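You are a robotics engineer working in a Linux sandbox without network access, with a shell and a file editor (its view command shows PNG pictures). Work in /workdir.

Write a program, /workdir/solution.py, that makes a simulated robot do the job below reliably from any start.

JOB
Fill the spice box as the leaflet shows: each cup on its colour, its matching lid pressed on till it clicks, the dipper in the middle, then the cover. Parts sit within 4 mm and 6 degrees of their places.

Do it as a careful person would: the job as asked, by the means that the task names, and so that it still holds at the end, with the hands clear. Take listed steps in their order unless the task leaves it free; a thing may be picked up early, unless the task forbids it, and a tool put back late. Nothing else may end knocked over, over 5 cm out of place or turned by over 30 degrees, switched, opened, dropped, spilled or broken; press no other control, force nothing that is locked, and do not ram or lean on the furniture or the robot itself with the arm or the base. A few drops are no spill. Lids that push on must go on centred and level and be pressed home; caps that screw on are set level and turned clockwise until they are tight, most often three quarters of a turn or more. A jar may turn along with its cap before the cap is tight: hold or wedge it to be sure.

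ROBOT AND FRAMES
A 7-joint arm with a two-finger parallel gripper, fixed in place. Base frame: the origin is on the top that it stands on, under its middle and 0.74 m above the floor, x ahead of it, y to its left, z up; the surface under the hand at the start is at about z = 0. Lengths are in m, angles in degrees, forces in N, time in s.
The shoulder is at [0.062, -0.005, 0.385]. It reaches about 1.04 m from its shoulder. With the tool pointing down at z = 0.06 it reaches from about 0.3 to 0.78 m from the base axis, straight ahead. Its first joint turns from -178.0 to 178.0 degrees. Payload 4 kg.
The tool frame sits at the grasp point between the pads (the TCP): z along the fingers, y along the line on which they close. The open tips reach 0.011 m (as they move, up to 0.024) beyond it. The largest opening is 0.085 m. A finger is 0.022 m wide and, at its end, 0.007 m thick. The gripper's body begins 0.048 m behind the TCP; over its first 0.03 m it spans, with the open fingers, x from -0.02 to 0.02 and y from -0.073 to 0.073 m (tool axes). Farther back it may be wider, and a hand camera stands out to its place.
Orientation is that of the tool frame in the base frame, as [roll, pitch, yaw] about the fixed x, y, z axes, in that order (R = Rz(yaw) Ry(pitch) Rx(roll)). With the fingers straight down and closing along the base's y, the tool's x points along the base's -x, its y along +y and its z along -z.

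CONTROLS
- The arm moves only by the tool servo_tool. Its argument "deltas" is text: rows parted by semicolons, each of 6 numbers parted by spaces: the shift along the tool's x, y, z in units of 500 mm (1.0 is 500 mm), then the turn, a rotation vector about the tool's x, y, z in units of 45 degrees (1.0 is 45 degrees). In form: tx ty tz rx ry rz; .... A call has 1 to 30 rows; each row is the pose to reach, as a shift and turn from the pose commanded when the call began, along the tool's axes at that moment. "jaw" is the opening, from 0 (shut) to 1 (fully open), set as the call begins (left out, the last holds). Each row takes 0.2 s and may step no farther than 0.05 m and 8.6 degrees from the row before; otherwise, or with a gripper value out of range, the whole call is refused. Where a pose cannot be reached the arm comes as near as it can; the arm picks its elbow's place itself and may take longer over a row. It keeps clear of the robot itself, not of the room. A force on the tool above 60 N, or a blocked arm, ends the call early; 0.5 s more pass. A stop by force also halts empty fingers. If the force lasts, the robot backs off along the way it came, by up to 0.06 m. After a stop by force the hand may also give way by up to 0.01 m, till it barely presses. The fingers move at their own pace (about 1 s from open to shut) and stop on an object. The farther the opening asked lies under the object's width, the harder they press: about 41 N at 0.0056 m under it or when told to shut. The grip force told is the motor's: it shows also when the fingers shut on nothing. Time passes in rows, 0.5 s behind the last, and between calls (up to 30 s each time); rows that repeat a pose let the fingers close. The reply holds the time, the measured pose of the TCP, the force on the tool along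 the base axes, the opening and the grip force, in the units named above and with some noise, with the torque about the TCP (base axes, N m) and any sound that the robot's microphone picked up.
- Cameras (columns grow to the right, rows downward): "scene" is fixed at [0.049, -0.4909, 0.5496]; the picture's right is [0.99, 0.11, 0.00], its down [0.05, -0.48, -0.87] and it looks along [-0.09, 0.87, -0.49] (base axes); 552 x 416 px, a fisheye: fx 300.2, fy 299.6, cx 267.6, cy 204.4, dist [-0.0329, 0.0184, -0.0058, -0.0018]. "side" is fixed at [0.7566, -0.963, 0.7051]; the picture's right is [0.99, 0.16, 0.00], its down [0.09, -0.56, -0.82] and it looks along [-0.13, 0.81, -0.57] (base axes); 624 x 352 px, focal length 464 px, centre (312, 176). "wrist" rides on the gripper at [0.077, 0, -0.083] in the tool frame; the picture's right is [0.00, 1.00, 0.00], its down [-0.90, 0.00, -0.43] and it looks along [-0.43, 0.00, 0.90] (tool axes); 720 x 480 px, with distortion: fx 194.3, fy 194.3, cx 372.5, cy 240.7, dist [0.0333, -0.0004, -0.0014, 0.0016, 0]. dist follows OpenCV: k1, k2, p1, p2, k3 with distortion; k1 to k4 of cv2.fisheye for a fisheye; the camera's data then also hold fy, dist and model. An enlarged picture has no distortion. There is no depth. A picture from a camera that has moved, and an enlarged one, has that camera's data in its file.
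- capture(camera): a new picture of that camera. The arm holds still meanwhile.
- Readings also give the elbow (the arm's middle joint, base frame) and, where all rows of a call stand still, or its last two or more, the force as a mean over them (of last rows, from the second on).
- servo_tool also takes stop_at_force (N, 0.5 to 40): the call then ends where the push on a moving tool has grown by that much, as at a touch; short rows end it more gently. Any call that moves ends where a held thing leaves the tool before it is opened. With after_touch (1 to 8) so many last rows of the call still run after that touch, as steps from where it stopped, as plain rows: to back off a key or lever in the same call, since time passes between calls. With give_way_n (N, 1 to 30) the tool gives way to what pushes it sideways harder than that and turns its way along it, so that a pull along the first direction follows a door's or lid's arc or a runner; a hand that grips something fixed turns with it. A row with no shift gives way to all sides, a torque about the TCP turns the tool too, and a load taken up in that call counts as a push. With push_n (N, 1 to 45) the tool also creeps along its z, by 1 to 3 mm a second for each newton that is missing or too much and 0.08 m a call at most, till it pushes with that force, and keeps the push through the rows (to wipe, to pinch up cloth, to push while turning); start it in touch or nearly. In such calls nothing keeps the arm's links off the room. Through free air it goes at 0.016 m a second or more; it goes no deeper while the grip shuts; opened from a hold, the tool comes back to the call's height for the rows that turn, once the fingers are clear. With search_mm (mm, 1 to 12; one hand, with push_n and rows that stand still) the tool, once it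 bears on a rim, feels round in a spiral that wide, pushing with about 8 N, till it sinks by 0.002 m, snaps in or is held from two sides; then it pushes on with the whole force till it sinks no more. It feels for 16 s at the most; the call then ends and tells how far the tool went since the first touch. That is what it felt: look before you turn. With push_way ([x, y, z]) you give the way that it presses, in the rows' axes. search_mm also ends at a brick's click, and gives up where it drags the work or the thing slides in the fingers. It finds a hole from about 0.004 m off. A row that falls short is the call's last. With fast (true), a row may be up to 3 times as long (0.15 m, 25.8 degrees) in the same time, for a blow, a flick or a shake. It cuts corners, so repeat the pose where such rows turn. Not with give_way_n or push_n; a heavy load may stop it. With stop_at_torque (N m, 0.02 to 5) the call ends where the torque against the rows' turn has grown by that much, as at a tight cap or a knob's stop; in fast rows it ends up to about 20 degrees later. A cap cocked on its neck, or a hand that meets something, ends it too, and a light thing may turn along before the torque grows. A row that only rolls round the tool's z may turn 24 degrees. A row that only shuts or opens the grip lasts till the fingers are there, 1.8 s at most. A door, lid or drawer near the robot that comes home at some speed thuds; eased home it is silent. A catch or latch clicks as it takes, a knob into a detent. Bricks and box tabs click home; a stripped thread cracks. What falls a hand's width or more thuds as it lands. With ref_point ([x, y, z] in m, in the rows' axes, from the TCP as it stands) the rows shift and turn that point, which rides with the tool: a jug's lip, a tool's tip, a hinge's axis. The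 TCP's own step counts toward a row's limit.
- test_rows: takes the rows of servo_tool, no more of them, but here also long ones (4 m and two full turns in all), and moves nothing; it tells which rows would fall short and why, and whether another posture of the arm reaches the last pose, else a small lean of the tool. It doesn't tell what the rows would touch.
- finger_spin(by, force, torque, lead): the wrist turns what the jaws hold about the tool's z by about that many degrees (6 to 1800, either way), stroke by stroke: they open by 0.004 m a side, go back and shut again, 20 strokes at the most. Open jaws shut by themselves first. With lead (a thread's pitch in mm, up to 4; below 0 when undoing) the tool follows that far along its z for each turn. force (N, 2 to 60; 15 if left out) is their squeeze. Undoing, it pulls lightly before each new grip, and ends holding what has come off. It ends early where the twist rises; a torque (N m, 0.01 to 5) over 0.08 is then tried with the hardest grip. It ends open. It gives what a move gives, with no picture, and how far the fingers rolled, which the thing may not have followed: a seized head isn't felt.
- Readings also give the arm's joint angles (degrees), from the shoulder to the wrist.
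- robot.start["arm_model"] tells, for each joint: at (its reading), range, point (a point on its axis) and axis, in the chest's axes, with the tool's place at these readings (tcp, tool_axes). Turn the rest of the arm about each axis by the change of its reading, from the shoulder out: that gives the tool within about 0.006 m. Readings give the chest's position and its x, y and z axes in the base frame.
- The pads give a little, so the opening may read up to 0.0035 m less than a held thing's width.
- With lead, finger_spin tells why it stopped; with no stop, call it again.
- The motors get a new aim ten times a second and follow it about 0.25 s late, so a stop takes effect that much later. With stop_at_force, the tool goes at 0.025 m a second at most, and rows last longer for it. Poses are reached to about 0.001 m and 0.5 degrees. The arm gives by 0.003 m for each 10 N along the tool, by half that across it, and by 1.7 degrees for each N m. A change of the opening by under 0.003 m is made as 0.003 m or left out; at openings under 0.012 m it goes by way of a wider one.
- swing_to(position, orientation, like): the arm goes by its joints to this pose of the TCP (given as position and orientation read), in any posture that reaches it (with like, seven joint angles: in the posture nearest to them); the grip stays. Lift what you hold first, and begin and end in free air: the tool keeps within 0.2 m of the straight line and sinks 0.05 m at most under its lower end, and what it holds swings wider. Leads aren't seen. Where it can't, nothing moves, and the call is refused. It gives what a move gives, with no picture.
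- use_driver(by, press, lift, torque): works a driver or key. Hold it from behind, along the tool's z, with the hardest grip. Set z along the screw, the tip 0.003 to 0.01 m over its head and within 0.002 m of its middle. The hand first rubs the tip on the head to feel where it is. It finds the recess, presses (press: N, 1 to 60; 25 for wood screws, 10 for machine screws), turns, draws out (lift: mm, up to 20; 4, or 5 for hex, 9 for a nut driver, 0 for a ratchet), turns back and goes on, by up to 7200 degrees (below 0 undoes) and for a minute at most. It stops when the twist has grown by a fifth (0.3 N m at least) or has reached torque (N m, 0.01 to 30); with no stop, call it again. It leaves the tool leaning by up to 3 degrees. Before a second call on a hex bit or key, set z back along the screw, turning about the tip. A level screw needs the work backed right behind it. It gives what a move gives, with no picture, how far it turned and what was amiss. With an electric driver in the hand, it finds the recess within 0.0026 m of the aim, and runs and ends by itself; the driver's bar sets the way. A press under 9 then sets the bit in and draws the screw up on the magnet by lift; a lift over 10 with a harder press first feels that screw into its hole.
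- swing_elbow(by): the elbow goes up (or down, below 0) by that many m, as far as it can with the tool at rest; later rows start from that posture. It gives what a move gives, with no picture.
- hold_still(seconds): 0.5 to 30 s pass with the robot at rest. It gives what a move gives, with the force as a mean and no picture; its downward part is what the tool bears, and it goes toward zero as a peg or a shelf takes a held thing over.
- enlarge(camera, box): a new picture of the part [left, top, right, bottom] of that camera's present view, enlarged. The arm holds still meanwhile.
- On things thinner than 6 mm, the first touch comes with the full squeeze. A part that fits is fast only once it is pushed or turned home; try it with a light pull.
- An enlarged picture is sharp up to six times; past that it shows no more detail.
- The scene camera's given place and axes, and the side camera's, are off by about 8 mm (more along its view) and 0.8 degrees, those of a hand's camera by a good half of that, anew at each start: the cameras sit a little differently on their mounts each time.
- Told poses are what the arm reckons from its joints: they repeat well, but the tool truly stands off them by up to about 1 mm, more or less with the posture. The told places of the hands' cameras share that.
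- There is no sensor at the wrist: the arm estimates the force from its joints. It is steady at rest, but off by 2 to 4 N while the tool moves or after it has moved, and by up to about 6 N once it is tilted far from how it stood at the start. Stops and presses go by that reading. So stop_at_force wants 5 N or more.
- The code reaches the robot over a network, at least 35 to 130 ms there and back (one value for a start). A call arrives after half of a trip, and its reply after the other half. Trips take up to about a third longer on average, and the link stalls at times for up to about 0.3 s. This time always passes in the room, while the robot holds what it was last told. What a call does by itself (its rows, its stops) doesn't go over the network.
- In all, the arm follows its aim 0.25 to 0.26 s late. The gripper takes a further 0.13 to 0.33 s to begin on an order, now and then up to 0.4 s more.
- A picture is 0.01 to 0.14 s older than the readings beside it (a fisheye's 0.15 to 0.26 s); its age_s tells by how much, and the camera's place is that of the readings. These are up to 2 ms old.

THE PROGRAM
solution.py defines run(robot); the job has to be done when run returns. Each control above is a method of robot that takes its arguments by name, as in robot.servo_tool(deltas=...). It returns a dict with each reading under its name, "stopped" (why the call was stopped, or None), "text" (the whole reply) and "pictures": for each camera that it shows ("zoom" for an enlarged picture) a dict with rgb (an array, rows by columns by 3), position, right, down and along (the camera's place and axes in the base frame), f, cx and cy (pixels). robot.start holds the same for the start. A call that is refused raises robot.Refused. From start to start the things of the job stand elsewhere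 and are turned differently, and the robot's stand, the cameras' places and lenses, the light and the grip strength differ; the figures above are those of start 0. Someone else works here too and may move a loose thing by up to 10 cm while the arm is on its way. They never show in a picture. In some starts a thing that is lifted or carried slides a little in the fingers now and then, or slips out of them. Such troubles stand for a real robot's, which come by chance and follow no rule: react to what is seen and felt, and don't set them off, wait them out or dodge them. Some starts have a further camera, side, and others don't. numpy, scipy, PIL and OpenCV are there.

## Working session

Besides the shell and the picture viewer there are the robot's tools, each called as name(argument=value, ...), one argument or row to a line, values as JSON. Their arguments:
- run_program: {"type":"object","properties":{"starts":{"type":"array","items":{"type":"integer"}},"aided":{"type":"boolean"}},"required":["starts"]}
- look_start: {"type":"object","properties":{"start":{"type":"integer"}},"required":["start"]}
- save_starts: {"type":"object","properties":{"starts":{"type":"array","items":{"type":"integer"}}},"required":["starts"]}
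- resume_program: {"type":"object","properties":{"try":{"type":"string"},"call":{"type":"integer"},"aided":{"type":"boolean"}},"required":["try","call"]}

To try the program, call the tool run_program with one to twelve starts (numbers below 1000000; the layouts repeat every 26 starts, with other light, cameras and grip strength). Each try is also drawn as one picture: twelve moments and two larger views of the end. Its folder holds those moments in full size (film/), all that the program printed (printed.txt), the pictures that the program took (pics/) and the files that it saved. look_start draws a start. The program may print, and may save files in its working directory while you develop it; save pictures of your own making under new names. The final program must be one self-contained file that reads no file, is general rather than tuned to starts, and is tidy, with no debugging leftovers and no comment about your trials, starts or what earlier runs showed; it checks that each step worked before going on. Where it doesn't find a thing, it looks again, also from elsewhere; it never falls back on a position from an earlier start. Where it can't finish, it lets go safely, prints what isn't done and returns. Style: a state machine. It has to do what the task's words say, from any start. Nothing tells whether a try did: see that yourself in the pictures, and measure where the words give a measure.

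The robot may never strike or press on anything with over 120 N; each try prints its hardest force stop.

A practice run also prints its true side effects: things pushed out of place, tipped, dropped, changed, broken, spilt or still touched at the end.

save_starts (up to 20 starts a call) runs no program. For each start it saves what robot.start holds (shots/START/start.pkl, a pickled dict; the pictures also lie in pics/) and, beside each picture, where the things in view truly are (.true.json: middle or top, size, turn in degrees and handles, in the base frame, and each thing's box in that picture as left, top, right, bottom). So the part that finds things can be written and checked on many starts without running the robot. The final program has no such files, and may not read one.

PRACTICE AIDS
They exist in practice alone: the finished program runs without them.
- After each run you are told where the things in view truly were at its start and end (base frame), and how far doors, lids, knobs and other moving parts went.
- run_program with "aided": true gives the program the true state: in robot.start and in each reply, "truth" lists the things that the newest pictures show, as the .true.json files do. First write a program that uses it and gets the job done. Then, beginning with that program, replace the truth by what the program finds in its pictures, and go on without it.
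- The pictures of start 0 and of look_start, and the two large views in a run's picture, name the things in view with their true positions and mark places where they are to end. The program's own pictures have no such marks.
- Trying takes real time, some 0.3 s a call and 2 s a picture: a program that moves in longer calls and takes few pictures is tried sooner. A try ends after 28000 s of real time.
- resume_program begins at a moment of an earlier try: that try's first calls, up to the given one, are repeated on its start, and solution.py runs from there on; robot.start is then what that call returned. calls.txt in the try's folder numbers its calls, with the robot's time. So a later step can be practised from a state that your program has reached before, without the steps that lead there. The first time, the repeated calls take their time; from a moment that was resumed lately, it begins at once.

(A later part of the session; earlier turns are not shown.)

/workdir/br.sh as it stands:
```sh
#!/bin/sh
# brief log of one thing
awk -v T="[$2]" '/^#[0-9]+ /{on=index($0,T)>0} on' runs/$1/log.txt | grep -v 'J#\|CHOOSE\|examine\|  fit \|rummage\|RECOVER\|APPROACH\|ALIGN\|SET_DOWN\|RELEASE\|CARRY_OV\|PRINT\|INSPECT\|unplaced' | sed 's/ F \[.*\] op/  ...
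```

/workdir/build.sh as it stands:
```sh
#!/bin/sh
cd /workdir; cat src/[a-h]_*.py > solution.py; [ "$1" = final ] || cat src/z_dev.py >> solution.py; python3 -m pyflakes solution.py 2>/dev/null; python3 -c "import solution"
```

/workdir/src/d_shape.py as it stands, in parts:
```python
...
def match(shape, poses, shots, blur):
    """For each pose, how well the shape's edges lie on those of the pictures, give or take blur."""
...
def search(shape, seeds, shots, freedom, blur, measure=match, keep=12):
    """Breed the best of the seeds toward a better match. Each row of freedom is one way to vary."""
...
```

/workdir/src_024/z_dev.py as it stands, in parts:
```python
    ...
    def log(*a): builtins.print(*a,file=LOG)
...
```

```bash
cd /workdir; ./br.sh 025_start31 "red lid" 150 | head -50; echo "('024_start31',295,{})" > resume.txt; ./build.sh
```

```text
#1 2s t=451 SEEK [red lid]
 confirm [423. -30. 53.3] t119 truth [([0.416, -0.022, 0.046], 120, 0)]
 red lid [423. -30. 53.3] t119.5 ERR [-0.4 0.5 0.9] t120 y64.0 
 plan_grasp w9+18 lean 90 pick twist 13 lean [-29.6 9.1 0. ]
 red lid [422.8 -29.9 52.4] t120.6 ERR [-0.4 0.7 -0.2] t120 y64.0 
 plan_grasp w9+18 lean 90 pick twist 11 lean [-30.7 9. 0. ]
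 red lid [422.9 -29.9 53.1] t120.3 ERR [-0.3 0.7 0.6] t120 y64.0 
 plan_grasp w9+18 lean 90 pick twist 11 lean [-30.4 9. 0. ]
 red lid [422.9 -29.9 53.1] t120.3 ERR [-0.3 0.7 0.6] t120 y64.0 
#11 108s t=478 GRIP [red lid]
 #12 [405.7 11.3 116.8] op 27.8 0.1 
 #13 [412.8 -5.9 87.1] op 27.8 0.0 8.0
 #14 [412.6 -6.1 87. ] op 10.4 28.1 
 plan_landing [604. 47.6 32.7] t48 stopover True twist -16
 find_held [577.7 58.9 108.2] t47.8 y19 share 0.59 slid [ 3. 0.3 -6.2] turn [-0.1 0. 0. ]
 plan_landing [604. 47.6 32.7] t48 stopover True twist -16
 #20 [582.4 37.1 67.1] op 10.4 27.5 8.0 
 find_held [604.1 47.8 39.4] t47.9 y19 share 0.61 slid [ 0. -0.1 -0.1] turn [-0.3 -0. 0. ]
 #22 [578.6 32.9 59. ] op 10.4 27.4 stopped in row 2: it sank and bears again, or is held from two sides; the tool went since the first touch: [-0.003
 short 2.2 lateral [-1.1 -1.3]
 #23 [578.6 32.9 58.9] op 19.6 0.0 
 #24 [534.4 -2.1 99.9] op 19.6 0.1 
 plan_grasp w16+18 lean 18 pick twist 32 lean [-11.6 28.6 0. ]
 red lid [603.2 53. 12. ] t0.0 ERR [-0.8 -0. 0. ] t0 y-100.0 
 plan_grasp w16+18 lean 0 pick twist -5 lean [0. 0. 0.]
 red lid [603.1 53.1 12. ] t0.0 ERR [-0.9 0.1 0. ] t0 y-100.0 
 plan_grasp w16+18 lean 0 pick twist -5 lean [0. 0. 0.]
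 red lid [603.1 53.1 12. ] t0.0 ERR [-0.9 0.1 0. ] t0 y-100.0 
#31 377s t=526 GRIP [red lid]
 #32 [603.3 52.8 83.1] op 33.7 0.1 
 #33 [602.9 53.2 48.2] op 33.7 0.1 8.0
 #34 [603. 53.1 48.4] op 15.5 17.5 
 plan_landing [458.7 -58.4 59. ] t0 stopover False twist -7
 find_held [430. -50.8 103.9] t0.1 y15 share 0.75 slid [ 0.3 -0. -1.1] turn [-0. -0. -0.]
 plan_landing [457.5 -58.1 59. ] t0 stopover False twist -7
 #40 [457.5 -58. 96.4] op 15.5 17.7 8.0 
 short 1.7 lateral [0.2 0. ]
#40 472s t=545 PRESS [red lid]
 #41 [457.7 -58. 93.4] op 15.5 17.6 18.0 heard: snap 
 short -1.3
 #42 [457.7 -58. 93.3] op 27.8 0.0 
 #43 [457.2 -57.9 163.1] op 27.8 0.0 
#44 520s t=551 CHECK [red lid]
 red lid [457.6 -58.1 59. ] t0.0 ERR [-0.4 -0.1 0. ] t0 y-115.0 goal [457.5 -58.1 59. ] y14.8
 plan_grasp w16+18 lean 0 pick twist 9 lean [1.3 1. 0. ]
 red lid [458.3 -58.4 59. ] t0.0 ERR [0.3 0.6 0. ] t0 y-115.0 
#115 1327s t=711 CHECK [red lid]
 red lid [457.7 -58.4 59. ] t0.0 ERR [-0.3 0.6 0. ] t0 y-115.0 goal [413.6 -13.7 24. ] y-135.2
```

resume_program(
  try="024_start31",
  call=295,
  aided=true,
)

```text
start 31: the program ran to its end; ended at 1543 s after 285 calls; force stops 0; side effects: none; picture: runs/026_start31/film.png
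truly, at the start (base frame, m): spice box middle [0.414, -0.014, 0.024], turned -135.0 degrees; chilli cup middle [0.733, 0.215, 0.033], turned 100.0 degrees; turmeric cup middle [0.367, 0.169, 0.027], turned -45.0 degrees; pepper cup middle [0.599, 0.042, 0.033], turned 45.0 degrees; cardamom cup middle [0.82, 0.152, 0.021], turned -138.0 degrees; salt cup middle [0.66, 0.103, 0.033], turned 45.0 degrees; brass dipper middle [0.684, 0.286, 0.042], turned 28.0 degrees; spice box cover middle [0.171, -0.272, 0.062], turned 56.0 degrees; red knobbed lid middle [0.53, 0.233, 0.025], turned 45.0 degrees; yellow knobbed lid middle [0.7, 0.393, 0.021], turned 126.0 degrees; black knobbed lid middle [0.627, 0.334, 0.025], turned -78.0 degrees; green knobbed lid middle [0.613, 0.194, 0.025], turned -99.0 degrees; white knobbed lid middle [0.469, 0.172, 0.025], turned 45.0 degrees; pale work board middle [0.445, 0.018, 0.006], turned -135.0 degrees; spice box leaflet middle [0.62, -0.176, 0.133], turned -137.0 degrees
truly, at the end (base frame, m): spice box middle [0.414, -0.014, 0.024], turned -135.0 degrees; chilli cup middle [0.458, -0.059, 0.045], turned 70.0 degrees; turmeric cup middle [0.385, -0.07, 0.045], turned -87.0 degrees; pepper cup middle [0.352, -0.005, 0.045], turned -8.0 degrees; cardamom cup middle [0.404, 0.048, 0.045], turned -161.0 degrees; salt cup middle [0.471, 0.014, 0.045], turned 60.0 degrees; brass dipper middle [0.414, -0.013, 0.054], turned -135.0 degrees; spice box cover middle [0.415, -0.014, 0.074], turned 131.0 degrees; red knobbed lid middle [0.458, -0.059, 0.072], turned -83.0 degrees; yellow knobbed lid middle [0.385, -0.07, 0.072], turned 134.0 degrees; black knobbed lid middle [0.352, -0.005, 0.072], turned -86.0 degrees; green knobbed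 lid middle [0.404, 0.048, 0.072], turned -114.0 degrees; white knobbed lid middle [0.471, 0.014, 0.072], turned 16.0 degrees; pale work board middle [0.446, 0.018, 0.006], turned -135.0 degrees; spice box leaflet middle [0.62, -0.176, 0.133], turned -137.0 degrees
truly, parts that move: light switch rocker turns from -7 (shut) to 7 (open) degrees: 7 at the start, 7 to 7 on the way, 7 at the end
red lid: it is not where it was
black lid: it bears 17 mm too high
black lid: it bears 16 mm too high
black lid: it bears 16 mm too high
red lid: it is not where it was
red lid: it is not where it was
red lid: it is not where it was
black lid: it is not where it was
black lid: it is not where it was
black lid: it is not where it was
The spice box is filled and covered.
real 2362s calls 285 pics 109 elbow 0.49 mem 456
```

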